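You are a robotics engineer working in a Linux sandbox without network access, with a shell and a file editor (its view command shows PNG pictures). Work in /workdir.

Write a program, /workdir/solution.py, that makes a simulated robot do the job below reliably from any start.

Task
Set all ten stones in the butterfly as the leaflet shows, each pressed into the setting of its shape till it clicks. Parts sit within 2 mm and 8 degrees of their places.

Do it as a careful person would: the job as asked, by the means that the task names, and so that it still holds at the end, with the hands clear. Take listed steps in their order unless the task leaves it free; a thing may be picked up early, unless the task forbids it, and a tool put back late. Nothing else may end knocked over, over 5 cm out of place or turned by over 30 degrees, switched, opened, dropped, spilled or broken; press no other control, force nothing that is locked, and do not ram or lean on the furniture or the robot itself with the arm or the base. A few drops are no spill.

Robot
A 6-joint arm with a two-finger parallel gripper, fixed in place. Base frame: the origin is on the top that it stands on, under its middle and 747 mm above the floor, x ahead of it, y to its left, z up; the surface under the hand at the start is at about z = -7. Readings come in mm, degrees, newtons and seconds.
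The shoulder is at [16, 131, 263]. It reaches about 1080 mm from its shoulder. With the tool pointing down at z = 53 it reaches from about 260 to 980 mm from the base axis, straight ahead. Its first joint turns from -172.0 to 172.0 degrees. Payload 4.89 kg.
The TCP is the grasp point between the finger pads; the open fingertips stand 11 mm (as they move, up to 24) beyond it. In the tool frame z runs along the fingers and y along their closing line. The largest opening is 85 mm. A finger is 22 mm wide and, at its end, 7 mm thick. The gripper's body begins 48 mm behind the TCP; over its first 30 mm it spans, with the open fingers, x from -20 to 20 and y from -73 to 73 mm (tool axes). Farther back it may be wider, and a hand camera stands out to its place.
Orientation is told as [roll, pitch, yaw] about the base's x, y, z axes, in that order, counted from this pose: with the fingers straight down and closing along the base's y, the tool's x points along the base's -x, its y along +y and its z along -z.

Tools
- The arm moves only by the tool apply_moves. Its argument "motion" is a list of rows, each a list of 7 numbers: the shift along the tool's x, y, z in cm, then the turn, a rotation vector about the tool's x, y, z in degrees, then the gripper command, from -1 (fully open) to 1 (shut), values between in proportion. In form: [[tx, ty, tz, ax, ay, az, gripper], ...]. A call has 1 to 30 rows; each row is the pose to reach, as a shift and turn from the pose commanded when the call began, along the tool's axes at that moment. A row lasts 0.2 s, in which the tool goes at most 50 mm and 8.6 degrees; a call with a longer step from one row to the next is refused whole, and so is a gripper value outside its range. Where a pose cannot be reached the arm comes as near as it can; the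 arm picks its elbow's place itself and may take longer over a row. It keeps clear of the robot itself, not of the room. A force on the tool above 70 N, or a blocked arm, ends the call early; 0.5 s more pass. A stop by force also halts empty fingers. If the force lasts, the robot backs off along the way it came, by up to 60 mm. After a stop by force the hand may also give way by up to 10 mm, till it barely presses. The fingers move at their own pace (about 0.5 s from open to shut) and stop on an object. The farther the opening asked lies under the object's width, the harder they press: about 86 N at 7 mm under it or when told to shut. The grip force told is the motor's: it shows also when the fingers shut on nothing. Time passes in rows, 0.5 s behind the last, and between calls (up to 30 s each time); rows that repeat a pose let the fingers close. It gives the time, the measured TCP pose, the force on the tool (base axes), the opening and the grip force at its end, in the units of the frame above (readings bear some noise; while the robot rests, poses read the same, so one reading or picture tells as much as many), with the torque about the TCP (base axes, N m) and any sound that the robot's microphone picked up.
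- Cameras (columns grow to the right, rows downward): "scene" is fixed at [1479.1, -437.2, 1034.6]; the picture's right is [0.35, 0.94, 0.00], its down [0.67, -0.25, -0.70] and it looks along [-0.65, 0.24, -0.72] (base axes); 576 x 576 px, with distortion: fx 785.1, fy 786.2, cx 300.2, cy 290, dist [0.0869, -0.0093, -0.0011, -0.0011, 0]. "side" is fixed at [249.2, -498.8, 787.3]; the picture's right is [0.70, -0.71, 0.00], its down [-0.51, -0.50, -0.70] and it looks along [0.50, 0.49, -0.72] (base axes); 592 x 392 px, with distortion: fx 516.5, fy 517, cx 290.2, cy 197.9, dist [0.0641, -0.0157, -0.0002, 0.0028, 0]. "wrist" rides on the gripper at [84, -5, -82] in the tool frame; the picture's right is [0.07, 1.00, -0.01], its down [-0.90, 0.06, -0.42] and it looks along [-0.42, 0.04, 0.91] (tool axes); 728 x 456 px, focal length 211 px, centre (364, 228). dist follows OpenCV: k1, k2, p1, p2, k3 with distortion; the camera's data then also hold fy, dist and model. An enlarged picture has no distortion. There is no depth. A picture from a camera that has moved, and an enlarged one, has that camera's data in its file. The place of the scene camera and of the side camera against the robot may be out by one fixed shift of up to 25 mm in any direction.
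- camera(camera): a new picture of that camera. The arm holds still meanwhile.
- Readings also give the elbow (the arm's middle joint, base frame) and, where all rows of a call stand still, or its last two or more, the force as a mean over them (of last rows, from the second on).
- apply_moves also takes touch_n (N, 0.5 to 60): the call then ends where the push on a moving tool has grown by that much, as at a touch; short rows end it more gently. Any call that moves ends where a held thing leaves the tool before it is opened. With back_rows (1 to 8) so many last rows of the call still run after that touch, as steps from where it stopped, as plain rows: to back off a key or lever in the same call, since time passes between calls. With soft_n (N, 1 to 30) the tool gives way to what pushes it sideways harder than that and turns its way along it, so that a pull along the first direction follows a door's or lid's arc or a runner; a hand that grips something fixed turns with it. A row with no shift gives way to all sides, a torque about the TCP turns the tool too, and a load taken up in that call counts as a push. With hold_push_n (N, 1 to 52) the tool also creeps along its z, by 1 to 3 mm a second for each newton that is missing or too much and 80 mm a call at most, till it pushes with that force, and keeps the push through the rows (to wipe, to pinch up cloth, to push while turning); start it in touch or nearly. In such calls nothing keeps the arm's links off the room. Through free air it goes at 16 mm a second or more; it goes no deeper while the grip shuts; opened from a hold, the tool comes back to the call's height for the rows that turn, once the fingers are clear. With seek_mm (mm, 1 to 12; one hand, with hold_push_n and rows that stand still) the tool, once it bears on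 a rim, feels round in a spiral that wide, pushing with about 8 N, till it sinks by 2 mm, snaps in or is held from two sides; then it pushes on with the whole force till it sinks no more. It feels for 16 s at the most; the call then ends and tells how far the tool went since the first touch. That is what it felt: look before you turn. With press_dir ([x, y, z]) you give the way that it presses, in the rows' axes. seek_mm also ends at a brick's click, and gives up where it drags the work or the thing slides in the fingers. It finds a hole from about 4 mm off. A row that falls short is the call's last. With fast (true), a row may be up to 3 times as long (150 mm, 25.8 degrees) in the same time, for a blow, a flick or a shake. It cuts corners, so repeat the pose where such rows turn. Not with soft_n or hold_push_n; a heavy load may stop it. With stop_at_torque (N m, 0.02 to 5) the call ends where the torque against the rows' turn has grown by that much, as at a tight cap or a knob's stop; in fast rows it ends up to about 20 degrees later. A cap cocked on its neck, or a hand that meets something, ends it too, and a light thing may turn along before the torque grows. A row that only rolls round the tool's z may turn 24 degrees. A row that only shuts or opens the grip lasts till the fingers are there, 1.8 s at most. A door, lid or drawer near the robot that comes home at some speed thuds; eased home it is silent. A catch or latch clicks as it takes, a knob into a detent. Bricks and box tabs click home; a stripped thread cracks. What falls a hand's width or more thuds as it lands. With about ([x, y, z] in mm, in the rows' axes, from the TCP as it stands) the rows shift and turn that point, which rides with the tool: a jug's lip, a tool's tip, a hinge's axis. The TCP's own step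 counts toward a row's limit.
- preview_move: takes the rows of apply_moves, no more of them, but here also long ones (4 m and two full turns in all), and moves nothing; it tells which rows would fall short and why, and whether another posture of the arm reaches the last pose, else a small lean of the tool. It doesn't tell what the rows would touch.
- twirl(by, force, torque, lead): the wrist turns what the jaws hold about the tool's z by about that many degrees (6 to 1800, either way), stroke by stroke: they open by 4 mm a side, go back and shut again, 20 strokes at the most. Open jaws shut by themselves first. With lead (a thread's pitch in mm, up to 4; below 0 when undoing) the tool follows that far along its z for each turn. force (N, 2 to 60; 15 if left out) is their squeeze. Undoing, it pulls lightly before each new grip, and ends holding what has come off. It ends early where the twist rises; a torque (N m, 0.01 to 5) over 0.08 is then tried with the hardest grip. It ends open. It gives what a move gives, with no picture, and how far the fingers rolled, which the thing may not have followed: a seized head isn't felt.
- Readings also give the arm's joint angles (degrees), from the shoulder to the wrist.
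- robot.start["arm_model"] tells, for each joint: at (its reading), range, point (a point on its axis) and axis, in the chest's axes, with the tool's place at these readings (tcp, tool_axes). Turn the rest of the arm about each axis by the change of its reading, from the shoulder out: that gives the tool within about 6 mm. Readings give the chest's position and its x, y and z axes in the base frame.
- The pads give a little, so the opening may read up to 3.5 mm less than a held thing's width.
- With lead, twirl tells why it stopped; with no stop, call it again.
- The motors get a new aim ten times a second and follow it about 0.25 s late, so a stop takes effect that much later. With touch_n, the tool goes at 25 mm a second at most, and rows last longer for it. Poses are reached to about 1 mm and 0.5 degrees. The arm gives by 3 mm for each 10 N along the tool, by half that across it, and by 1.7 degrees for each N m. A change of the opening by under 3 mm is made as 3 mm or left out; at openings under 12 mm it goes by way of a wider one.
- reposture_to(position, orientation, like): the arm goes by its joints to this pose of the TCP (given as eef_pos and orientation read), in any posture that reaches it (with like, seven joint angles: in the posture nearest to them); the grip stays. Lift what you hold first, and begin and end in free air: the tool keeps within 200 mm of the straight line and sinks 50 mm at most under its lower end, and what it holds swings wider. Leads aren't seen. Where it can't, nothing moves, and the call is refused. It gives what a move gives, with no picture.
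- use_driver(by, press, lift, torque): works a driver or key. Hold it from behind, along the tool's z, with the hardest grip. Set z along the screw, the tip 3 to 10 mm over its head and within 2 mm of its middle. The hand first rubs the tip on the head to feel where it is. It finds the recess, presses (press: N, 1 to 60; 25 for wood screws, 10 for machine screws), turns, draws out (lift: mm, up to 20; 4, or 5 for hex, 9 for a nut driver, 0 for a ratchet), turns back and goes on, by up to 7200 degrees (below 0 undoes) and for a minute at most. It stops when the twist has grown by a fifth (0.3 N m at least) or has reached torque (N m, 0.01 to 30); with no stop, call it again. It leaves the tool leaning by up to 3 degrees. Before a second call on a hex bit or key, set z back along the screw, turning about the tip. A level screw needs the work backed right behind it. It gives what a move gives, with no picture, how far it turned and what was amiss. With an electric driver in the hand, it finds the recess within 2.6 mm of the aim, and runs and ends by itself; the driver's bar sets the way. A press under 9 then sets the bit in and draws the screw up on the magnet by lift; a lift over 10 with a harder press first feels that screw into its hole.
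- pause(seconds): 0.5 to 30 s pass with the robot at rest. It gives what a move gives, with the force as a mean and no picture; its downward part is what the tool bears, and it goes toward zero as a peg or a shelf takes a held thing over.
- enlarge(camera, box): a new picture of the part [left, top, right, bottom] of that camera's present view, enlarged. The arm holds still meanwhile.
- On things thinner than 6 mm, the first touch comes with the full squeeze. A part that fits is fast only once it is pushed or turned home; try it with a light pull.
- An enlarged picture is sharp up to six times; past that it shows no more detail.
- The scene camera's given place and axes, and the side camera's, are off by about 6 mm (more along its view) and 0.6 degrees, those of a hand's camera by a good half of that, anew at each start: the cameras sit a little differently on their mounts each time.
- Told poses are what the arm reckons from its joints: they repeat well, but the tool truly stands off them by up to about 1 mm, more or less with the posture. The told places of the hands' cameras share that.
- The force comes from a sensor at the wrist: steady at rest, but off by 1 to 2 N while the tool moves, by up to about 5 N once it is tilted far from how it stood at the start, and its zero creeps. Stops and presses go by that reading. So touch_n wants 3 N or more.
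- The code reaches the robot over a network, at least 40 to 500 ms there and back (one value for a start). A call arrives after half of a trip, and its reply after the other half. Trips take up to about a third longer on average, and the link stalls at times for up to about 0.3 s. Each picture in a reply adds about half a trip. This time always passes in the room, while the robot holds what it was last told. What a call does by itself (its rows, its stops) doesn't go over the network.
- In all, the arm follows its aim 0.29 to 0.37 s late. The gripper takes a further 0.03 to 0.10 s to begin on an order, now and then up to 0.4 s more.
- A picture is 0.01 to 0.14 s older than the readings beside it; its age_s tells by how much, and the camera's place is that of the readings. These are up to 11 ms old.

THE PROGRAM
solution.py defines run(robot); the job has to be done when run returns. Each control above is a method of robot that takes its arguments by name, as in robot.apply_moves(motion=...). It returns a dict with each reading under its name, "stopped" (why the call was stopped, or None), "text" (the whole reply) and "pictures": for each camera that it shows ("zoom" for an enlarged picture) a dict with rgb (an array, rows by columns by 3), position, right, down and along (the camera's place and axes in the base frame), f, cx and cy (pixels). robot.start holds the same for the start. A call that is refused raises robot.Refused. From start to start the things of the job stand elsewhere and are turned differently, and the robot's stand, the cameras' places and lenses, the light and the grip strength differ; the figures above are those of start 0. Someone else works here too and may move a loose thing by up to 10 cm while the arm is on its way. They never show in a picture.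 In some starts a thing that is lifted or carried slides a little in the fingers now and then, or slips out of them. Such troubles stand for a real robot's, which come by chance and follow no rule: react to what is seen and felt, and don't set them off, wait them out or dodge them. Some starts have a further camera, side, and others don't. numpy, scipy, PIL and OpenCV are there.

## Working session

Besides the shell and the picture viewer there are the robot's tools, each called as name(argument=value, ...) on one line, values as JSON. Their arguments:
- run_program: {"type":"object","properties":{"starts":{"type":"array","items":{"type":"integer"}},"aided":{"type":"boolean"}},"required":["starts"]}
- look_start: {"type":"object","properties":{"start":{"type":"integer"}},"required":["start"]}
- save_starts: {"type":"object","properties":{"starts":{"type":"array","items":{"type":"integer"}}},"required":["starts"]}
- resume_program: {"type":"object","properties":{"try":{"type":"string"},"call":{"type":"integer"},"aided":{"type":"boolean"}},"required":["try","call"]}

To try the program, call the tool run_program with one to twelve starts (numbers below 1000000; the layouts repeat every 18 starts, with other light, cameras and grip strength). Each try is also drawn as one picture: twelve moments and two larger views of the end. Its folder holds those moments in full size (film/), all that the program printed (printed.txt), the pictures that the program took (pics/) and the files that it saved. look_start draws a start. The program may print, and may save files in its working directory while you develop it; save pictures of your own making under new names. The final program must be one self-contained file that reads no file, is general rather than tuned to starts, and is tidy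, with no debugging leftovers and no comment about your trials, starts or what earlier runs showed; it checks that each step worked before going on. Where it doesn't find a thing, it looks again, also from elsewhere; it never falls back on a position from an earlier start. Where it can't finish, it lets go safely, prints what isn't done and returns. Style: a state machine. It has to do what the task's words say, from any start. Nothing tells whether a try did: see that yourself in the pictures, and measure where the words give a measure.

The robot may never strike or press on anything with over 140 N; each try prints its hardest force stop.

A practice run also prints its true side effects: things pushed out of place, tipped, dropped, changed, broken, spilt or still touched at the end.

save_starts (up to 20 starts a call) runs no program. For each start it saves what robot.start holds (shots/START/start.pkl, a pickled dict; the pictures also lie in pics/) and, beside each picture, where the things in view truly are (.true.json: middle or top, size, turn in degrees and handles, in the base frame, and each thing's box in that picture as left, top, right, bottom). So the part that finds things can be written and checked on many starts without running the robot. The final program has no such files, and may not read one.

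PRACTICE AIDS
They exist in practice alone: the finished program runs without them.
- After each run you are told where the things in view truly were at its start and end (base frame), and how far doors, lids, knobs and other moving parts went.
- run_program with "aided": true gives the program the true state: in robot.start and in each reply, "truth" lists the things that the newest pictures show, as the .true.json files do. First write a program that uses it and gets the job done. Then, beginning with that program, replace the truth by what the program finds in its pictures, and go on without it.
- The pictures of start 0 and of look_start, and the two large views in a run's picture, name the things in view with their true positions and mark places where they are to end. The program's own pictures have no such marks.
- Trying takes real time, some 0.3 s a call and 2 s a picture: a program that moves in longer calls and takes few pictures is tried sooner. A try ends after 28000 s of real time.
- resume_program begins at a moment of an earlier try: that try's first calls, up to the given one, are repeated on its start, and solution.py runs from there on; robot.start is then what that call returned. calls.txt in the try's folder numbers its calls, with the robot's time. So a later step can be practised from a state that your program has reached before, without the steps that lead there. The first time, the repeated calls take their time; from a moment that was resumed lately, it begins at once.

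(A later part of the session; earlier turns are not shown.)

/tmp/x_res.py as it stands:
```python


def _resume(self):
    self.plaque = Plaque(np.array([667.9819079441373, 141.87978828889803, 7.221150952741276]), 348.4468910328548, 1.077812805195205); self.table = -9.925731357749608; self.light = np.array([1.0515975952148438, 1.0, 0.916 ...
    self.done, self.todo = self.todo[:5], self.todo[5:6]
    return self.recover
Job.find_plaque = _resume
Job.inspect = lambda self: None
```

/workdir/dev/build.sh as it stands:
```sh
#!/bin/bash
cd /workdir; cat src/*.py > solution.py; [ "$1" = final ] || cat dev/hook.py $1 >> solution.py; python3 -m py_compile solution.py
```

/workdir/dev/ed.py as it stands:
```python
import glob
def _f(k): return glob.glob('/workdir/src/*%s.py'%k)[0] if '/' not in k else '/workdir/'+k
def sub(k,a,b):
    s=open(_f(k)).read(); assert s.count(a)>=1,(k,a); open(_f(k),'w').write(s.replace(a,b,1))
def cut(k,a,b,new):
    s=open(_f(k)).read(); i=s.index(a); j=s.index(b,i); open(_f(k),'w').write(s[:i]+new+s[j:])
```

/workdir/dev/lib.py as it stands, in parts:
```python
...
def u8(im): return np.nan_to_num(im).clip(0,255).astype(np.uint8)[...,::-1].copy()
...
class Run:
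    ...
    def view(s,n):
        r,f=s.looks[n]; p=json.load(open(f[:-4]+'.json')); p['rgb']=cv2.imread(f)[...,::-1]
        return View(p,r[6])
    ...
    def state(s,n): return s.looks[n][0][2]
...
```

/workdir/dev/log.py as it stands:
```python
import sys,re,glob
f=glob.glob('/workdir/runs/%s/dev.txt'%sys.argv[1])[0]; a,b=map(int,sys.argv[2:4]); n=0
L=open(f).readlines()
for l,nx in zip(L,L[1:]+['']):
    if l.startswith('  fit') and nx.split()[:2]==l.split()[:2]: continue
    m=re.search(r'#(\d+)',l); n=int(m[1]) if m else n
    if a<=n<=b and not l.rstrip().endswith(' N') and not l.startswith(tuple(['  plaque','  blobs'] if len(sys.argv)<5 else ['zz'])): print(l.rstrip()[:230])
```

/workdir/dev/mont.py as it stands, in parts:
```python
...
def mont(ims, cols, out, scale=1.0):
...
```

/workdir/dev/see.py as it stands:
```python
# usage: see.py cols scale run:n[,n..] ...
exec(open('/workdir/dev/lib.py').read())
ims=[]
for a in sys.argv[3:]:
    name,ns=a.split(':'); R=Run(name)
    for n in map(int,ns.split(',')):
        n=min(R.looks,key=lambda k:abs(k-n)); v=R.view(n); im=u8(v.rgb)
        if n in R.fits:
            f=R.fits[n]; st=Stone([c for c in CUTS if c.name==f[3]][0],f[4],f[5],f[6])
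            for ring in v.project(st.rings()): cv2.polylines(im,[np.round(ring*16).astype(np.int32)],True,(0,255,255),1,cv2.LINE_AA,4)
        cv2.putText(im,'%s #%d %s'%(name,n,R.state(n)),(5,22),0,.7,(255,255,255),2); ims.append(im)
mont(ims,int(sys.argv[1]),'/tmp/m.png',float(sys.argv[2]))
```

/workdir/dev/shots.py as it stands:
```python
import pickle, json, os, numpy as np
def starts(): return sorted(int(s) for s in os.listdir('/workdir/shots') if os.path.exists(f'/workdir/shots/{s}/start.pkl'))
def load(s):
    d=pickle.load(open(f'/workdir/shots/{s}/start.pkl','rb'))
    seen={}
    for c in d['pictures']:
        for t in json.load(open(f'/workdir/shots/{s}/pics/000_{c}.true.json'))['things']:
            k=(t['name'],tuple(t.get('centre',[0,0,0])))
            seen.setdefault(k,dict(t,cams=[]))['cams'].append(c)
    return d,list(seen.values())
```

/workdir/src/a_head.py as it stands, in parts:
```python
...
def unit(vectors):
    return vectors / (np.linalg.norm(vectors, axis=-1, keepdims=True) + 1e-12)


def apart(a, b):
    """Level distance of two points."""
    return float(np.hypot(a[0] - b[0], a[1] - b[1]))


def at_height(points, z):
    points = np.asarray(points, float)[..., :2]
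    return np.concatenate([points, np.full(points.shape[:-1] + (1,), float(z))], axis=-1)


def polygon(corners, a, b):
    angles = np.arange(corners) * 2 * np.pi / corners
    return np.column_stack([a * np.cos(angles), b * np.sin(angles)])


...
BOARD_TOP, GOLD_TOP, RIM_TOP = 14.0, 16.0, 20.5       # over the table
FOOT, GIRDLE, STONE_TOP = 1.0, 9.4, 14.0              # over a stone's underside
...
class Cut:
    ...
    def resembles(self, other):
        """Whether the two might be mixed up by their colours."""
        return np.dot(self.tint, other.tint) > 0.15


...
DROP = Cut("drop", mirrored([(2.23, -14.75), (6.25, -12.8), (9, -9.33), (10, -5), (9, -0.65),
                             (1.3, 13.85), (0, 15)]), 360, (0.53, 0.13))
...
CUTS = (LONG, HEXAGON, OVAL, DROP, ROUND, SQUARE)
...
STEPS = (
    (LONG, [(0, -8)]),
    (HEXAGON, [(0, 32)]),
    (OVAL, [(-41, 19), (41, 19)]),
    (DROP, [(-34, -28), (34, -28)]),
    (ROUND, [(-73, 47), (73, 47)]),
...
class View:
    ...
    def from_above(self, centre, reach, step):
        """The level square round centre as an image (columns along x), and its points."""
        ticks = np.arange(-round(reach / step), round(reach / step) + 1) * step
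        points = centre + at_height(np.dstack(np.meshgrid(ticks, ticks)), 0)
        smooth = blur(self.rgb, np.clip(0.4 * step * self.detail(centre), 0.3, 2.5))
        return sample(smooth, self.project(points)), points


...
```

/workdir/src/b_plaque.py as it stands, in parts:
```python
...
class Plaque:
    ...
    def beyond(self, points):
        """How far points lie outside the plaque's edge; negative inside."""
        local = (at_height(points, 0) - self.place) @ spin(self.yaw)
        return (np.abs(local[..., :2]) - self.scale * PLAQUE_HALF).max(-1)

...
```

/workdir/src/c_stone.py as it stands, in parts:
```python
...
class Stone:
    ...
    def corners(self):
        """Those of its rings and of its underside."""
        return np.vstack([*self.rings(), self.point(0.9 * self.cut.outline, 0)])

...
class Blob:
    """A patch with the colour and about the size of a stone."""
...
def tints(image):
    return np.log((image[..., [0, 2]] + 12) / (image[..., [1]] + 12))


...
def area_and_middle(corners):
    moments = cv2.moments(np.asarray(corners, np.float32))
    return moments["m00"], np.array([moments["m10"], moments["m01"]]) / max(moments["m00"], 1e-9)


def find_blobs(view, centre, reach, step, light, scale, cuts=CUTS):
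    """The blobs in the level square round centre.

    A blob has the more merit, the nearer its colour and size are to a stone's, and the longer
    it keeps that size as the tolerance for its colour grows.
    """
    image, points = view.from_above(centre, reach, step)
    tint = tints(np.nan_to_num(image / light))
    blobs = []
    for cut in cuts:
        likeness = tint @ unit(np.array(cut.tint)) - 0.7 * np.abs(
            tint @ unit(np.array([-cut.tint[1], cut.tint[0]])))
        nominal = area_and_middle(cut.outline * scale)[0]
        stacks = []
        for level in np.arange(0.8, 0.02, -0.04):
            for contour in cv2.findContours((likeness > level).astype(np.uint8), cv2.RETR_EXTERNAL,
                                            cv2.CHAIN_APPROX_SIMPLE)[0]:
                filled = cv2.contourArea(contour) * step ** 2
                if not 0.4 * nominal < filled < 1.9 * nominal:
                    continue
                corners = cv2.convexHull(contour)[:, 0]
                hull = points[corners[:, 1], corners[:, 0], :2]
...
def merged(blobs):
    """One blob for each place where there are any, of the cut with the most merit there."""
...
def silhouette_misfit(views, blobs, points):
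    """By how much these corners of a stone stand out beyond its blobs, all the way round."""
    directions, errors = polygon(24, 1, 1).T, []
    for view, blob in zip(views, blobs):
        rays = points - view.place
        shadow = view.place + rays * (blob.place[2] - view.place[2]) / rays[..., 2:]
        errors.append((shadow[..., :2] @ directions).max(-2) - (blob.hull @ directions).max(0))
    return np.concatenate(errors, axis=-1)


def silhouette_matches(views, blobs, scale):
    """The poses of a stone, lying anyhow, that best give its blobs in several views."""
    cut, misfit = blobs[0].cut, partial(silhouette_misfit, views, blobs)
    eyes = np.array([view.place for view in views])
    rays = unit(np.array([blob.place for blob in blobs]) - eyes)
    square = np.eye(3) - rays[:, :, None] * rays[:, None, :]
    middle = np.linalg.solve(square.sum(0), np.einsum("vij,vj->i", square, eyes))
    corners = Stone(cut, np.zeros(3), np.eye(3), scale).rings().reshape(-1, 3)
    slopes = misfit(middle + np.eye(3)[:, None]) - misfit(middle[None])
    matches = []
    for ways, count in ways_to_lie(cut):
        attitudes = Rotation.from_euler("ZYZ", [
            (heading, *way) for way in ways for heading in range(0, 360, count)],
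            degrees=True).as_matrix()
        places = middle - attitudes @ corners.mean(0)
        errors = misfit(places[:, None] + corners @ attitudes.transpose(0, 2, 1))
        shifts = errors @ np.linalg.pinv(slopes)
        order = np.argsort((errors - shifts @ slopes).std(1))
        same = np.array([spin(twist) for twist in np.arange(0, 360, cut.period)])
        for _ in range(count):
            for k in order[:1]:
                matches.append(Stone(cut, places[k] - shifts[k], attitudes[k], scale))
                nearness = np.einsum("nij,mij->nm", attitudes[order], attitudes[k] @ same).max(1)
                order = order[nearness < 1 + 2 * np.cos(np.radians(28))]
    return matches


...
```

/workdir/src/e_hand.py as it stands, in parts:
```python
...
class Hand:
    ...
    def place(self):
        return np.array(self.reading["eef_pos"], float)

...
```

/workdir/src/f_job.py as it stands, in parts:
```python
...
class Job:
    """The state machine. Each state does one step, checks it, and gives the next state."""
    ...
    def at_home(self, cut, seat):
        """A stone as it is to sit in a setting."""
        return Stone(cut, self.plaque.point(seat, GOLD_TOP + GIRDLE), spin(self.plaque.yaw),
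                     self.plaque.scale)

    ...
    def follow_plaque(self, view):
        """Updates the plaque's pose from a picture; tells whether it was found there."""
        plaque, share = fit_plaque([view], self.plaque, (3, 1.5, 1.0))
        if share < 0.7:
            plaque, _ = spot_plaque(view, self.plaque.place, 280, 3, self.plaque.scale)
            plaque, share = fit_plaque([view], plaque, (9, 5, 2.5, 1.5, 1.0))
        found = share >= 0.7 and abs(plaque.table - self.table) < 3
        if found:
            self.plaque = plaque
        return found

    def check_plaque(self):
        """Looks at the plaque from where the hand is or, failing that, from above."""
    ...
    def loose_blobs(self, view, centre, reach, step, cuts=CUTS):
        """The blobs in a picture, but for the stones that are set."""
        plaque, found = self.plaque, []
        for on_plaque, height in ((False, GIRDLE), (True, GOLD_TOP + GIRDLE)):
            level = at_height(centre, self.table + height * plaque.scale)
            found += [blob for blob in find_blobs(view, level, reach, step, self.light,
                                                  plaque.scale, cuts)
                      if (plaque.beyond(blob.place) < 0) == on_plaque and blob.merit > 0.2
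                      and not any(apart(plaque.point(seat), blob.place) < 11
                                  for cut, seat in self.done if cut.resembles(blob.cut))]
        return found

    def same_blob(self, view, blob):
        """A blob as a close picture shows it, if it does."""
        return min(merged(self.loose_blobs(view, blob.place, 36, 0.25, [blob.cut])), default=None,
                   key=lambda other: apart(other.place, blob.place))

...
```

```bash
cd /workdir && python3 dev/log.py 037_start117 1000 1210 x | grep "blobs" | cut -c1-230; python3 dev/log.py 037_start111 1040 1260 x | grep "blobs" | cut -c1-230; python3 dev/see.py 3 0.55 037_start117:1067,1134,1201 037_start111:1111,1178,1245
```

```text
  blobs [('round', [785.0, -6.0], 14.1), ('square', [493.0, 90.0], 13.1), ('square', [380.0, 57.0], 10.7), ('round', [383.0, -110.0], 6.1), ('drop', [611.0, 136.0], 3.3)] 4297
  blobs [('round', [788.0, -6.0], 13.9), ('square', [493.0, 89.0], 13.2), ('square', [379.0, 57.0], 11.1), ('round', [383.0, -109.0], 6.2), ('drop', [611.0, 135.0], 3.6)] 4369
  blobs [('round', [785.0, -5.0], 14.1), ('square', [493.0, 90.0], 13.1), ('square', [379.0, 57.0], 10.8), ('round', [383.0, -109.0], 6.0), ('drop', [612.0, 136.0], 3.5)] 4306
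  blobs [('round', [788.0, -6.0], 14.0), ('square', [493.0, 89.0], 13.1), ('square', [379.0, 57.0], 10.9), ('round', [383.0, -110.0], 6.2), ('drop', [611.0, 135.0], 2.2)] 4300
  blobs [('round', [13.0, 514.0], 12.5), ('square', [122.0, 741.0], 11.4), ('square', [-18.0, 872.0], 7.3), ('round', [81.0, 864.0], 7.0), ('drop', [32.0, 642.0], 6.4), ('hexagon', [-215.0, 115.0], 2.3)] 4539
  blobs [('round', [13.0, 514.0], 12.3), ('square', [121.0, 741.0], 11.5), ('square', [-19.0, 872.0], 7.3), ('round', [81.0, 864.0], 7.0), ('drop', [33.0, 642.0], 6.5), ('hexagon', [-215.0, 115.0], 2.2)] 4422
  blobs [('round', [13.0, 514.0], 12.4), ('square', [122.0, 741.0], 11.5), ('square', [-19.0, 872.0], 7.2), ('round', [80.0, 862.0], 7.1), ('drop', [33.0, 642.0], 6.2), ('hexagon', [-215.0, 114.0], 2.1)] 4359
```

View /tmp/m.png

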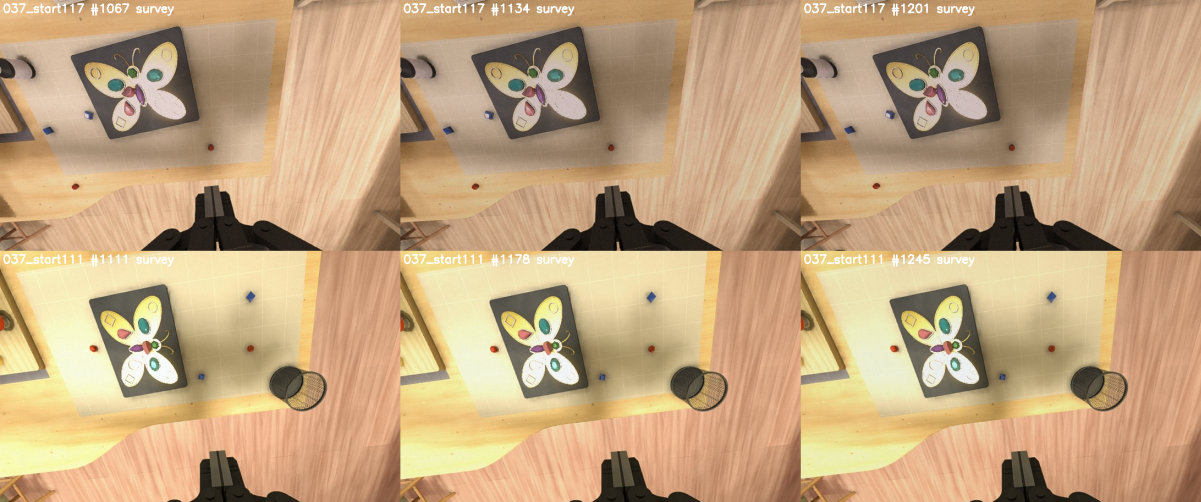

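```bash
cd /workdir && cat > /tmp/t4.py <<'EOF'
exec(open('/workdir/dev/lib.py').read())
a=[];b=[]
for name,n,c in (('037_start117',1070,(609,133)),('037_start117',1137,(609,133)),('037_start117',1204,(609,133)),('037_start111',1114,(32,642)),('037_start111',1181,(32,642))):
    R=Run(name); n=min((k for k in R.looks if R.state(k)=='locate'),key=lambda k:abs(k-n)); v=R.view(n); S=R.plaque.scale
    im,pts=v.from_above(np.r_[c,R.table+S*25.4],36,.25); t=tints(np.nan_to_num(im/R.light)); cut=DROP
    L=t@unit(np.array(cut.tint))-.7*np.abs(t@unit(np.array([-cut.tint[1],cut.tint[0]])))
    a.append(u8(im)); b.append(cv2.applyColorMap((np.clip(L/.8,0,1)*255).astype(np.uint8),cv2.COLORMAP_JET))
mont(a+b,5,'/tmp/m.png',1)
EOF
python3 /tmp/t4.py; grep -n "def from_above" -A14 src/a_head.py
```

```text
189:    def from_above(self, centre, reach, step):
190-        """The level square round centre as an image (columns along x), and its points."""
191-        ticks = np.arange(-round(reach / step), round(reach / step) + 1) * step
192-        points = centre + at_height(np.dstack(np.meshgrid(ticks, ticks)), 0)
193-        smooth = blur(self.rgb, np.clip(0.4 * step * self.detail(centre), 0.3, 2.5))
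194-        return sample(smooth, self.project(points)), points
195-
196-
197-def stencil(outlines, yaw, reach, step):
198-    """Filled outlines, turned by yaw, on a grid like that of View.from_above."""
199-    n, fine = round(reach / step), 4
200-    image = np.zeros((fine * (2 * n + 1),) * 2, np.uint8)
201-    for outline in outlines:
202-        corners = (np.asarray(outline) @ spin(yaw)[:2, :2].T / step + n + 0.5) * fine - 0.5
203-        cv2.fillPoly(image, [np.round(corners).astype(np.int32)], 1)
```

View /tmp/m.png

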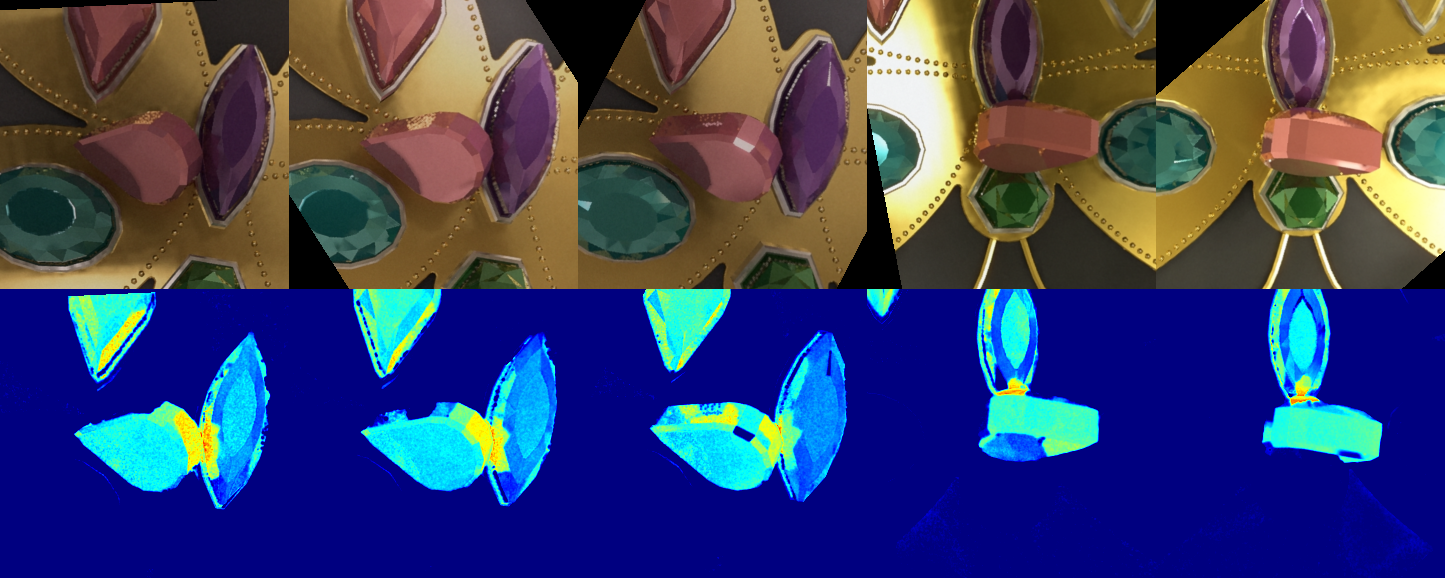

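```bash
cd /workdir && cat > /tmp/e9.py <<'EOF'
exec(open('/workdir/dev/ed.py').read())
sub('head',"    def from_above(self, centre, reach, step):",'''    def shadow(self, points, z):
        """Where the lines of sight through these points meet a level plane."""
        rays = points - self.place
        return self.place[:2] + rays[..., :2] * (z - self.place[2]) / rays[..., 2:]

    def from_above(self, centre, reach, step):''')
cut('stone',"    directions, errors = polygon(24, 1, 1).T, []","\n\n\ndef silhouette_matches","""    directions = polygon(24, 1, 1).T
    return np.concatenate([(view.shadow(points, blob.place[2]) @ directions).max(-2)
                           - (blob.hull @ directions).max(0)
                           for view, blob in zip(views, blobs)], axis=-1)""")
sub('stone','''light, scale, cuts=CUTS):
    """The blobs in the level square round centre.''','''light, scale, cuts=CUTS, known=()):
    """The blobs in the level square round centre, but for those of the known stones.''')
sub('stone',"""        nominal = area_and_middle(cut.outline * scale)[0]
""","""        for stone in known:
            if stone.cut.resembles(cut):
                shadow = view.shadow(replace(stone, scale=1.12 * scale).corners(), centre[2])
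                cells = np.round((shadow - points[0, 0, :2]) / step).astype(np.int32)
                cv2.fillConvexPoly(likeness, cv2.convexHull(cells), 0)
        nominal = area_and_middle(cut.outline * scale)[0]
""")
cut('job',"        plaque, found = self.plaque, []\n","        return found\n\n    def same_blob","""        plaque, found, known = self.plaque, [], [self.at_home(*step) for step in self.done]
        for on_plaque, height in ((False, GIRDLE), (True, GOLD_TOP + GIRDLE)):
            level = at_height(centre, self.table + height * plaque.scale)
            found += [blob for blob in find_blobs(view, level, reach, step, self.light,
                                                  plaque.scale, cuts, known)
                      if (plaque.beyond(blob.place) < 0) == on_plaque and blob.merit > 0.2
                      and not any(apart(stone.place, blob.place) < 11
                                  for stone in known if stone.cut.resembles(blob.cut))]
""")
EOF
python3 /tmp/e9.py; cat > /tmp/t5.py <<'EOF'
exec(open('/workdir/dev/lib.py').read())
for name,n,c in (('037_start117',1070,(609,133)),('037_start117',1137,(609,133)),('037_start117',1204,(609,133)),('037_start111',1114,(32,642)),('037_start111',1181,(32,642))):
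    R=Run(name); n=min((k for k in R.looks if R.state(k)=='locate'),key=lambda k:abs(k-n))
    J=Job.__new__(Job); J.plaque,J.table,J.light=R.plaque,R.table,R.light; J.done=[(c_,s) for c_,ss in STEPS for s in ss][:5]
    b=J.same_blob(R.view(n),Blob(DROP,np.r_[c,20.],None,1)); print(name,n,b and (np.round(b.place),round(b.merit,2)))
    if n<1120:
        S=[]
        for k in [k for k in R.looks if n-64<k<n and R.state(k)=='survey']: v=R.view(k); S+=J.loose_blobs(v,v.place,400,1.)
        print([(b.cut.name,np.round(b.place[:2]).tolist(),round(b.merit,1)) for b in merged(S) if R.plaque.beyond(b.place)<0])
EOF
python3 /tmp/t5.py; cat dev/resume.py
```

```text
037_start117 1070 (array([610., 136.,  27.]), np.float64(0.58))
[('drop', [607.0, 136.0], np.float64(13.0))]
037_start117 1137 (array([608., 135.,  27.]), np.float64(0.53))
037_start117 1204 (array([608., 135.,  27.]), np.float64(0.56))
037_start111 1114 (array([ 39., 641.,  15.]), np.float64(0.54))
[('drop', [36.0, 644.0], np.float64(8.9))]
037_start111 1181 (array([ 38., 642.,  15.]), np.float64(0.61))
# usage: resume.py run done [count]  -> builds solution.py that goes on from a survey
import sys,pickle,os,re,numpy as np
d=pickle.load(open('/workdir/runs/%s/dev.pkl'%sys.argv[1],'rb')); k=int(sys.argv[2]); cnt=int(sys.argv[3]) if len(sys.argv)>3 else 1
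mount=[r for r in d['pics'] if r[0]=='look'][-1][6]
open('/tmp/x_res.py','w').write('''

def _resume(self):
    self.plaque = Plaque(np.array(%r), %r, %r); self.table = %r; self.light = np.array(%r); self.hand.mount = np.array(%r)
    self.done, self.todo = self.todo[:%d], self.todo[%d:%d]
    return self.recover
Job.find_plaque = _resume
Job.inspect = lambda self: None
'''%(d['plaque'][0].tolist(),float(d['plaque'][1]),float(d['plaque'][2]),float(d['table']),d['light'].tolist(),mount.tolist(),k,k,k+cnt))
os.system('/workdir/dev/build.sh /tmp/x_res.py')
```

```bash
cd /workdir && dev/build.sh final && wc -l solution.py && cat solution.py | sed -n 1,520p
```

```text
1548 solution.py
"""Sets the ten stones of the jewelled butterfly, in the leaflet's order.

Lengths are in mm and angles in degrees, in the robot's base frame unless said otherwise.
"""
from collections import Counter
from dataclasses import dataclass, replace
from functools import cached_property, partial
from itertools import product

import cv2
import numpy as np
from scipy import ndimage
from scipy.interpolate import CubicSpline
from scipy.optimize import least_squares, minimize
from scipy.spatial import KDTree
from scipy.spatial.transform import Rotation
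from scipy.special import softmax


# ---------------------------------------------------------------- geometry

UP = np.array([0.0, 0.0, 1.0])


def spin(yaw):
    c, s = np.cos(np.radians(yaw)), np.sin(np.radians(yaw))
    return np.array([[c, -s, 0.0], [s, c, 0.0], [0.0, 0.0, 1.0]])


def turn(vector):
    return Rotation.from_rotvec(vector, degrees=True).as_matrix()


def turn_vector(matrix):
    return Rotation.from_matrix(matrix).as_rotvec(degrees=True)


def wrap(angle, period=360.0):
    return (angle + period / 2) % period - period / 2


def bearing(vector):
    return np.degrees(np.arctan2(vector[1], vector[0]))


def unit(vectors):
    return vectors / (np.linalg.norm(vectors, axis=-1, keepdims=True) + 1e-12)


def apart(a, b):
    """Level distance of two points."""
    return float(np.hypot(a[0] - b[0], a[1] - b[1]))


def at_height(points, z):
    points = np.asarray(points, float)[..., :2]
    return np.concatenate([points, np.full(points.shape[:-1] + (1,), float(z))], axis=-1)


def polygon(corners, a, b):
    angles = np.arange(corners) * 2 * np.pi / corners
    return np.column_stack([a * np.cos(angles), b * np.sin(angles)])


def mirrored(half):
    """The whole anticlockwise outline, from its right half listed bottom to top."""
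    return np.array(half + [(-x, y) for x, y in half[::-1] if x > 0], float)


def traced(corners):
    """Points all along a closed polygon."""
    return np.vstack([np.linspace(a, b, int(np.linalg.norm(b - a) / 2) + 2)[1:]
                      for a, b in zip(corners, np.roll(corners, -1, axis=0))])


def blur(image, sigma):
    return cv2.GaussianBlur(image.astype(np.float32), (0, 0), sigma)


def sample(image, pixels):
    """The image at a 2-D array of pixels; NaN outside it."""
    pixels = np.clip(pixels, -1e4, 1e4).astype(np.float32)
    return cv2.remap(image, pixels[..., 0], pixels[..., 1], cv2.INTER_LINEAR,
                     borderValue=(np.nan,) * 4)


def climb(score, start, steps):
    """The nearest maximum of a score, and its value."""
    simplex = np.asarray(start, float) + np.vstack([np.zeros(len(steps)), np.diag(steps)])
    best = minimize(lambda x: -score(x), simplex[0], method="Nelder-Mead",
                    options=dict(initial_simplex=simplex, xatol=0.02, fatol=1e-4, maxfev=400))
    return best.x, -best.fun


# ---------------------------------------------------------------- the kit, at its nominal size

PLAQUE_HALF = np.array([110.0, 85.0])
BOARD_TOP, GOLD_TOP, RIM_TOP = 14.0, 16.0, 20.5       # over the table
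FOOT, GIRDLE, STONE_TOP = 1.0, 9.4, 14.0              # over a stone's underside
WINGS = (
    [(15.6, 30.5), (18.3, 34.2), (25.4, 41.6), (34.1, 49.0), (42.5, 54.7), (54.3, 60.6),
     (66.2, 64.4), (76.4, 66.0), (84.1, 64.9), (89.1, 61.2), (92.2, 55.8), (93.7, 48.6),
     (92.3, 39.8), (88.5, 29.5), (82.6, 19.2), (74.3, 9.9), (64.5, 2.3), (52.6, -2.7),
     (40.0, -4.5)],
    [(39.9, -7.7), (48.1, -10.8), (59.6, -17.3), (68.1, -24.9), (75.6, -33.5), (81.3, -43.5),
     (83.5, -53.8), (83.0, -61.0), (79.1, -66.9), (71.9, -70.7), (63.0, -72.0), (52.7, -69.8),
     (41.4, -64.6), (31.2, -58.3), (21.9, -49.7), (14.5, -38.7), (9.2, -27.7)],
)


@dataclass(frozen=True, eq=False)
class Cut:
    """A kind of stone, in the axes that it has in its setting."""
    name: str
    outline: np.ndarray
    period: float           # the turn after which it looks the same
    tint: tuple             # log(red / green), log(blue / green) in white light

    @property
    def sides(self):
        """The directions in which its sides face."""
        return bearing((np.roll(self.outline, -1, axis=0) - self.outline).T) - 90

    @cached_property
    def width(self):
        return min(np.ptp(self.outline @ spin(side)[:2, 0]) for side in self.sides)

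    def resembles(self, other):
        """Whether the two might be mixed up by their colours."""
        return np.dot(self.tint, other.tint) > 0.15


LONG = Cut("long", mirrored([(0.6, -20), (4.7, -13.3), (6.9, -6.7), (7.55, 0), (6.9, 6.7),
                             (4.7, 13.3), (0.6, 20)]), 180, (0.42, 0.57))
HEXAGON = Cut("hexagon", polygon(6, 9, 9), 60, (-0.47, -0.65))
OVAL = Cut("oval", polygon(16, 16, 11), 180, (-0.85, -0.1))
DROP = Cut("drop", mirrored([(2.23, -14.75), (6.25, -12.8), (9, -9.33), (10, -5), (9, -0.65),
                             (1.3, 13.85), (0, 15)]), 360, (0.53, 0.13))
ROUND = Cut("round", polygon(16, 8, 8), 22.5, (1.0, -0.25))
SQUARE = Cut("square", polygon(4, 10.3, 10.3), 90, (-0.33, 0.43))
CUTS = (LONG, HEXAGON, OVAL, DROP, ROUND, SQUARE)

# The leaflet's steps: each cut, and the middles of its settings on the plaque.
STEPS = (
    (LONG, [(0, -8)]),
    (HEXAGON, [(0, 32)]),
    (OVAL, [(-41, 19), (41, 19)]),
    (DROP, [(-34, -28), (34, -28)]),
    (ROUND, [(-73, 47), (73, 47)]),
    (SQUARE, [(-65, -52), (65, -52)]),
)


# ---------------------------------------------------------------- pictures

class View:
    """A picture with its camera; hidden tells which points the hand covers in it."""

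    def __init__(self, picture, mount=np.zeros(6), hidden=lambda points: np.False_):
        self.hidden = hidden
        self.rgb = np.asarray(picture["rgb"], np.float32)
        self.size = np.array(self.rgb.shape[1::-1])
        self.focal = np.array([picture["f"], picture.get("fy", picture["f"])], float)
        self.middle = np.array([picture["cx"], picture["cy"]], float) - 0.5
        self.radial = np.asarray(picture.get("dist", (0, 0)), float)[:2]
        self.told_place = np.asarray(picture["position"], float)
        self.told_axes = Rotation.from_matrix(
            np.column_stack([picture["right"], picture["down"], picture["along"]])).as_matrix()
        self.remount(mount)

    def remount(self, mount):
        """Corrects the told pose by a shift and a turn in the camera's own axes."""
        self.mount = mount
        self.place = self.told_place + self.told_axes @ mount[:3]
        self.axes = self.told_axes @ turn(mount[3:])

    def project(self, points):
        local = (points - self.place) @ self.axes
        flat = np.clip(local[..., :2] / np.maximum(local[..., 2:], 1e-3), -9, 9)
        if self.radial.any():
            r2 = np.minimum((flat ** 2).sum(-1, keepdims=True), 1.0)
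            flat = flat * (1 + self.radial[0] * r2 + self.radial[1] * r2 ** 2)
        return self.middle + self.focal * flat

    def detail(self, point):
        """Pixels to a mm at this point."""
        return self.focal[0] / max((point - self.place) @ self.axes[:, 2], 1.0)

    def shadow(self, points, z):
        """Where the lines of sight through these points meet a level plane."""
        rays = points - self.place
        return self.place[:2] + rays[..., :2] * (z - self.place[2]) / rays[..., 2:]

    def from_above(self, centre, reach, step):
        """The level square round centre as an image (columns along x), and its points."""
        ticks = np.arange(-round(reach / step), round(reach / step) + 1) * step
        points = centre + at_height(np.dstack(np.meshgrid(ticks, ticks)), 0)
        smooth = blur(self.rgb, np.clip(0.4 * step * self.detail(centre), 0.3, 2.5))
        return sample(smooth, self.project(points)), points


def stencil(outlines, yaw, reach, step):
    """Filled outlines, turned by yaw, on a grid like that of View.from_above."""
    n, fine = round(reach / step), 4
    image = np.zeros((fine * (2 * n + 1),) * 2, np.uint8)
    for outline in outlines:
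        corners = (np.asarray(outline) @ spin(yaw)[:2, :2].T / step + n + 0.5) * fine - 0.5
        cv2.fillPoly(image, [np.round(corners).astype(np.int32)], 1)
    return cv2.resize(image.astype(np.float32), (2 * n + 1,) * 2, interpolation=cv2.INTER_AREA)


def slide(image, kernel):
    return cv2.filter2D(image, -1, kernel, borderType=cv2.BORDER_CONSTANT)


# ---------------------------------------------------------------- seeing the plaque

@dataclass(frozen=True, eq=False)
class Plaque:
    place: np.ndarray       # its middle, level with the gold
    yaw: float
    scale: float = 1.0

    def point(self, xy, height=GOLD_TOP):
        """Where nominal points of the plaque are."""
        return self.place + self.scale * at_height(xy, height - GOLD_TOP) @ spin(self.yaw).T

    def beyond(self, points):
        """How far points lie outside the plaque's edge; negative inside."""
        local = (at_height(points, 0) - self.place) @ spin(self.yaw)
        return (np.abs(local[..., :2]) - self.scale * PLAQUE_HALF).max(-1)

    @property
    def table(self):
        return self.place[2] - self.scale * GOLD_TOP

    def resized(self, factor, eye):
        """The plaque, this much larger, that looks the same from a point."""
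        return Plaque(eye + factor * (self.place - eye), self.yaw, factor * self.scale)

    def floors(self, point):
        """The lowest and the highest top that a stone at this point may rest on."""
        beyond = self.beyond(point)
        return self.table + self.scale * np.array([BOARD_TOP * (beyond < -8),
                                                   RIM_TOP * (beyond < 3)])

    def relief(self):
        """Points on its board and on the rims of its settings."""
        board = np.dstack(np.meshgrid(*(np.linspace(-half, half, 50) for half in PLAQUE_HALF)))
        rims = [traced(cut.outline + 2 * unit(cut.outline) + seat)
                for cut, seats in STEPS for seat in seats]
        return np.vstack([self.point(board.reshape(-1, 2), BOARD_TOP),
                          self.point(np.vstack(rims), RIM_TOP - 2)])


def wing_edges():
    """Points along the edges of the four wings, and their outward normals."""
    points, normals = [], []
    for knots in WINGS:
        run = np.r_[0, np.cumsum(np.linalg.norm(np.diff(knots, axis=0), axis=1))]
        curve, where = CubicSpline(run, knots), np.arange(0, run[-1], 2.0)
        for side in ([1, 1], [-1, 1]):
            points.append(curve(where) * side)
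            normals.append(unit(curve(where, 1))[:, ::-1] * [-1, 1] * side)
    return np.vstack(points), np.vstack(normals)


WING_POINTS, WING_NORMALS = wing_edges()


def spot_plaque(view, centre, reach, step, scale=1.0):
    """The best match to a bright butterfly on a dark board round centre, and its correlation."""
    image, points = view.from_above(centre, reach, step)
    seen = np.isfinite(image[..., 0]).astype(np.float32)
    light = np.nan_to_num(np.log((image[..., 0] + 20) / 120))
    board = [PLAQUE_HALF * [(1, 1), (-1, 1), (-1, -1), (1, -1)] * scale]
    gold = [mirrored((WINGS[0] + WINGS[1] + [(0, -31)])[::-1]) * scale,
            (polygon(12, 13, 13) + (0, 32)) * scale]
    best = (Plaque(centre, 0.0, scale), -1.0)
    for yaw in range(0, 360, 6):
        window = stencil([board[0] * 1.06], yaw, 160, step)
        pattern = window - stencil(board, yaw, 160, step) + stencil(gold, yaw, 160, step)
        count = np.maximum(slide(seen, window), 1)
        bright, mean = slide(seen, pattern) / count, slide(light, window) / count
        spread = np.maximum(slide(light ** 2, window) / count - mean ** 2, 0.01)
        score = (slide(light, pattern) / count - mean * bright) / np.sqrt(
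            spread * np.maximum(bright * (1 - bright), 0.1))
        score *= np.minimum(count / (0.8 * window.sum()), 1)
        peak = np.unravel_index(score.argmax(), score.shape)
        if score[peak] > best[1]:
            best = (Plaque(points[peak], float(yaw), scale), float(score[peak]))
    return best


def trace_wings(view, plaque, reach):
    """Seeks the step from gold to dark within reach of each point of the wings' edges.

    Gives the indices of those found, their pixels, the normals scaled so as to turn pixels
    into mm, and how many were in view.
    """
    pixels = view.project(plaque.point(WING_POINTS))
    along = view.project(plaque.point(WING_POINTS + WING_NORMALS[:, ::-1] * [1, -1])) - pixels
    across = unit(along[:, ::-1] * [1, -1])
    gain = ((view.project(plaque.point(WING_POINTS + WING_NORMALS)) - pixels) * across).sum(1)
    across, gain = across * np.sign(gain)[:, None], np.maximum(np.abs(gain), 1e-3)
    half = max(3.0, reach * view.detail(plaque.place))
    offsets = np.arange(-half, half + 0.01, 0.5)
    profile = sample(blur(view.rgb[..., 0], 0.7),
                     pixels[:, None] + across[:, None] * offsets[:, None])
    inside = np.isfinite(profile).all(1) & ~view.hidden(plaque.point(WING_POINTS))
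    profile = np.nan_to_num(profile)
    fall = -ndimage.gaussian_filter1d(profile, 1.5, order=1, mode="nearest")
    broad = -ndimage.gaussian_filter1d(np.log(profile + 20), 5, order=1, mode="nearest")
    near = np.abs(np.arange(len(offsets)) - broad.argmax(1)[:, None]) < 5
    peak = np.clip((fall * near).argmax(1), 1, len(offsets) - 2)
    before, top, after = (fall[np.arange(len(peak)), peak + k] for k in (-1, 0, 1))
    offset = offsets[peak] + 0.25 * np.clip(
        (after - before) / np.maximum(2 * top - before - after, 1e-6), -1, 1)
    found = np.flatnonzero(inside & (top > 1.5) & (broad.max(1) > 0.015)
                           & (peak > 1) & (peak < len(offsets) - 2))
    return (found, (pixels + across * offset[:, None])[found], (across / gain[:, None])[found],
            int(inside.sum()))


def wing_errors(views, traces, plaque):
    points = plaque.point(WING_POINTS)
    return np.concatenate([((view.project(points[found]) - pixels) * normals).sum(1)
                           for view, (found, pixels, normals, _) in zip(views, traces)])


def fit_plaque(views, plaque, reaches=(6, 3, 1.2, 0.8), calibrate=False):
    """Fits the wings' edges; to calibrate, also the kit's size and the views' camera mount.

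    Gives the plaque, and the share of the edges in view that fit closely.
    """
    doubts = np.array([20, 20, 3, 10] + [0.1, 2, 2, 0.3, 0.3, 0.3] * calibrate)
    level = views[0].told_axes[:2]

    def moved(x):
        if calibrate:
            for view in views:
                view.remount(np.r_[x[5:7] @ level, x[7:]])
        return Plaque(plaque.place + x[:3], plaque.yaw + x[3], plaque.scale + sum(x[4:5]))

    def misfit(x, traces, slack):
        errors = wing_errors(views, traces, moved(x))
        return np.r_[np.sign(errors) * slack * np.sqrt(np.log1p((errors / slack) ** 2)),
                     0.3 * x / doubts]

    x = np.zeros(len(doubts))
    for reach in reaches:
        traces = [trace_wings(view, moved(x), reach) for view in views]
        x = least_squares(misfit, x, args=(traces, reach / 5), x_scale=doubts, max_nfev=30).x
    close = (np.abs(wing_errors(views, traces, moved(x))) < reaches[-1] / 2).sum()
    return moved(x), close / max(sum(trace[3] for trace in traces), 60)


# ---------------------------------------------------------------- seeing the stones

@dataclass(frozen=True, eq=False)
class Stone:
    cut: Cut
    place: np.ndarray       # the middle of its girdle
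    axes: np.ndarray
    scale: float

    @property
    def yaw(self):
        return bearing(self.axes[:, 0])

    @property
    def tilt(self):
        return np.degrees(np.arccos(np.clip(self.axes[2, 2], -1, 1)))

    def point(self, xy, height=GIRDLE):
        """Where nominal points of the stone are."""
        return self.place + self.scale * at_height(xy, height - GIRDLE) @ self.axes.T

    def rings(self):
        """The corners of its top facet, its girdle and its foot."""
        outline = self.cut.outline
        return np.array([self.point((outline + outline.mean(0)) / 2, STONE_TOP),
                         self.point(outline), self.point(outline, FOOT)])

    def corners(self):
        """Those of its rings and of its underside."""
        return np.vstack([*self.rings(), self.point(0.9 * self.cut.outline, 0)])

    def moved(self, change):
        return replace(self, place=self.place + change[:3], axes=turn(change[3:]) @ self.axes)

    @property
    def lowest(self):
        return self.corners()[:, 2].min()

    def resting(self, floor, eye):
        """The stone moved along the line of sight till it rests on a floor."""
        ray = eye - self.place
        return replace(self, place=self.place + ray * (floor - self.lowest) / ray[2])


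@dataclass(frozen=True, eq=False)
class Blob:
    """A patch with the colour and about the size of a stone."""
    cut: Cut
    place: np.ndarray
    hull: np.ndarray
    merit: float


def tints(image):
    return np.log((image[..., [0, 2]] + 12) / (image[..., [1]] + 12))


def light_colour(view, plaque):
    """The colour of the light, as the plaque's grey board shows it."""
    spots = [(x, y) for x in (-102, 102) for y in range(-70, 71, 5)]
    grey = np.nanmedian(sample(view.rgb, view.project(plaque.point([spots], BOARD_TOP)))[0], axis=0)
    return grey / grey[1]


def area_and_middle(corners):
    moments = cv2.moments(np.asarray(corners, np.float32))
    return moments["m00"], np.array([moments["m10"], moments["m01"]]) / max(moments["m00"], 1e-9)


def find_blobs(view, centre, reach, step, light, scale, cuts=CUTS, known=()):
    """The blobs in the level square round centre, but for those of the known stones.

    A blob has the more merit, the nearer its colour and size are to a stone's, and the longer
    it keeps that size as the tolerance for its colour grows.
    """
    image, points = view.from_above(centre, reach, step)
    tint = tints(np.nan_to_num(image / light))
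    blobs = []
    for cut in cuts:
        likeness = tint @ unit(np.array(cut.tint)) - 0.7 * np.abs(
            tint @ unit(np.array([-cut.tint[1], cut.tint[0]])))
        for stone in known:
            if stone.cut.resembles(cut):
                shadow = view.shadow(replace(stone, scale=1.12 * scale).corners(), centre[2])
                cells = np.round((shadow - points[0, 0, :2]) / step).astype(np.int32)
                cv2.fillConvexPoly(likeness, cv2.convexHull(cells), 0)
        nominal = area_and_middle(cut.outline * scale)[0]
        stacks = []
        for level in np.arange(0.8, 0.02, -0.04):
            for contour in cv2.findContours((likeness > level).astype(np.uint8), cv2.RETR_EXTERNAL,
                                            cv2.CHAIN_APPROX_SIMPLE)[0]:
                filled = cv2.contourArea(contour) * step ** 2
                if not 0.4 * nominal < filled < 1.9 * nominal:
                    continue
                corners = cv2.convexHull(contour)[:, 0]
                hull = points[corners[:, 1], corners[:, 0], :2]
                area, middle = area_and_middle(hull)
                length = np.linalg.norm(hull[:, None] - hull, axis=-1).max()
                if filled < 0.6 * area or length > 1.5 * scale * np.ptp(cut.outline):
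                    continue
                stack = next((s for s in stacks if apart(s[-1][0], middle) < 6), [])
                if not stack:
                    stacks.append(stack)
                stack.append((middle, hull, corners))
        for stack in stacks:
            middle, hull, corners = stack[len(stack) * 2 // 3]
            inside = cv2.fillConvexPoly(np.zeros(likeness.shape, np.uint8), corners, 1) > 0
            purest = likeness[inside] >= np.median(likeness[inside])
            colour = np.median(tint[inside][purest], axis=0)
            richness = np.linalg.norm(colour) / np.linalg.norm(cut.tint)
            colour = colour / np.clip(richness, 1, 1 + 0.3 * view.detail(centre))
            stray = np.linalg.norm(colour - cut.tint) / np.linalg.norm(cut.tint)
            flank = GIRDLE * apart(view.place, middle) / (view.place[2] - centre[2])
            size = np.log(area_and_middle(hull)[0] / (0.8 * (nominal + flank * np.sqrt(nominal))))
            if len(stack) > 1 and stray < 0.65:
                blobs.append(Blob(cut, np.r_[middle, centre[2]], hull,
                                  min(len(stack), 6) / 6 * (1 - stray) / (1 + 5 * size ** 2)))
    return blobs


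def merged(blobs):
    """One blob for each place where there are any, of the cut with the most merit there."""
    totals = [sum(other.merit for other in blobs
                  if other.cut is blob.cut and apart(other.place, blob.place) < 7)
              for blob in blobs]
    kept = []
    for total, blob in sorted(zip(totals, blobs), key=lambda pair: -pair[0] - pair[1].merit):
        if all(apart(blob.place, other.place) > 13 for other in kept):
            kept.append(replace(blob, merit=total))
    return kept


def upright_match(blob, scale):
    """The upright stone whose outline covers a blob best."""
    middle = area_and_middle(blob.cut.outline * scale)[1]
    hull = (blob.hull - blob.place[:2]).astype(np.float32)
    yaws = np.arange(0, blob.cut.period, 2.0)
    shared = np.array([cv2.intersectConvexConvex(
        hull, ((blob.cut.outline * scale - middle) @ spin(yaw)[:2, :2].T).astype(np.float32))[0]
        for yaw in yaws])
    axes = spin(yaws[shared.argmax()])
    return Stone(blob.cut, blob.place - axes @ at_height(middle, 0), axes, scale)


def edge_steps(view, image, gap, stone, aside=0.0):
    """By how much the colour changes across a stone's edges, or a few gaps aside from them,
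    and how much of each edge is in view."""
    rings = stone.rings()
    onward, eye = np.roll(rings, -1, axis=1), unit(view.place - rings)
    flanks = (unit(np.cross(onward[1:] - rings[1:], rings[:2] - rings[1:])) * eye[1:]).sum(-1)
    top = eye[:1] @ stone.axes[:, 2]
    facing = np.clip(4 * np.vstack([top, flanks, -top]) - 1, 0, 1)
    shown = np.vstack([np.maximum(facing[:3], facing[1:]) * [[2], [1], [1]],
                       np.clip(-20 * flanks * np.roll(flanks, 1, axis=1), 0, 1)])
    corners = view.project(rings)
    starts = np.vstack([corners, corners[:2]]).reshape(-1, 1, 2)
    sides = np.vstack([np.roll(corners, -1, axis=1), corners[1:]]).reshape(-1, 1, 2) - starts
    across = gap * unit(sides[..., ::-1] * [1, -1])
    pixels = starts + sides * np.linspace(0.1, 0.9, 12)[:, None] + aside * across
    steps = np.nan_to_num(sample(image, pixels + across) - sample(image, pixels - across))
    return (np.linalg.norm(steps.reshape(-1, 3, 4, 3).mean(2), axis=-1),
            shown.ravel() * np.linalg.norm(sides, axis=-1).ravel())
```

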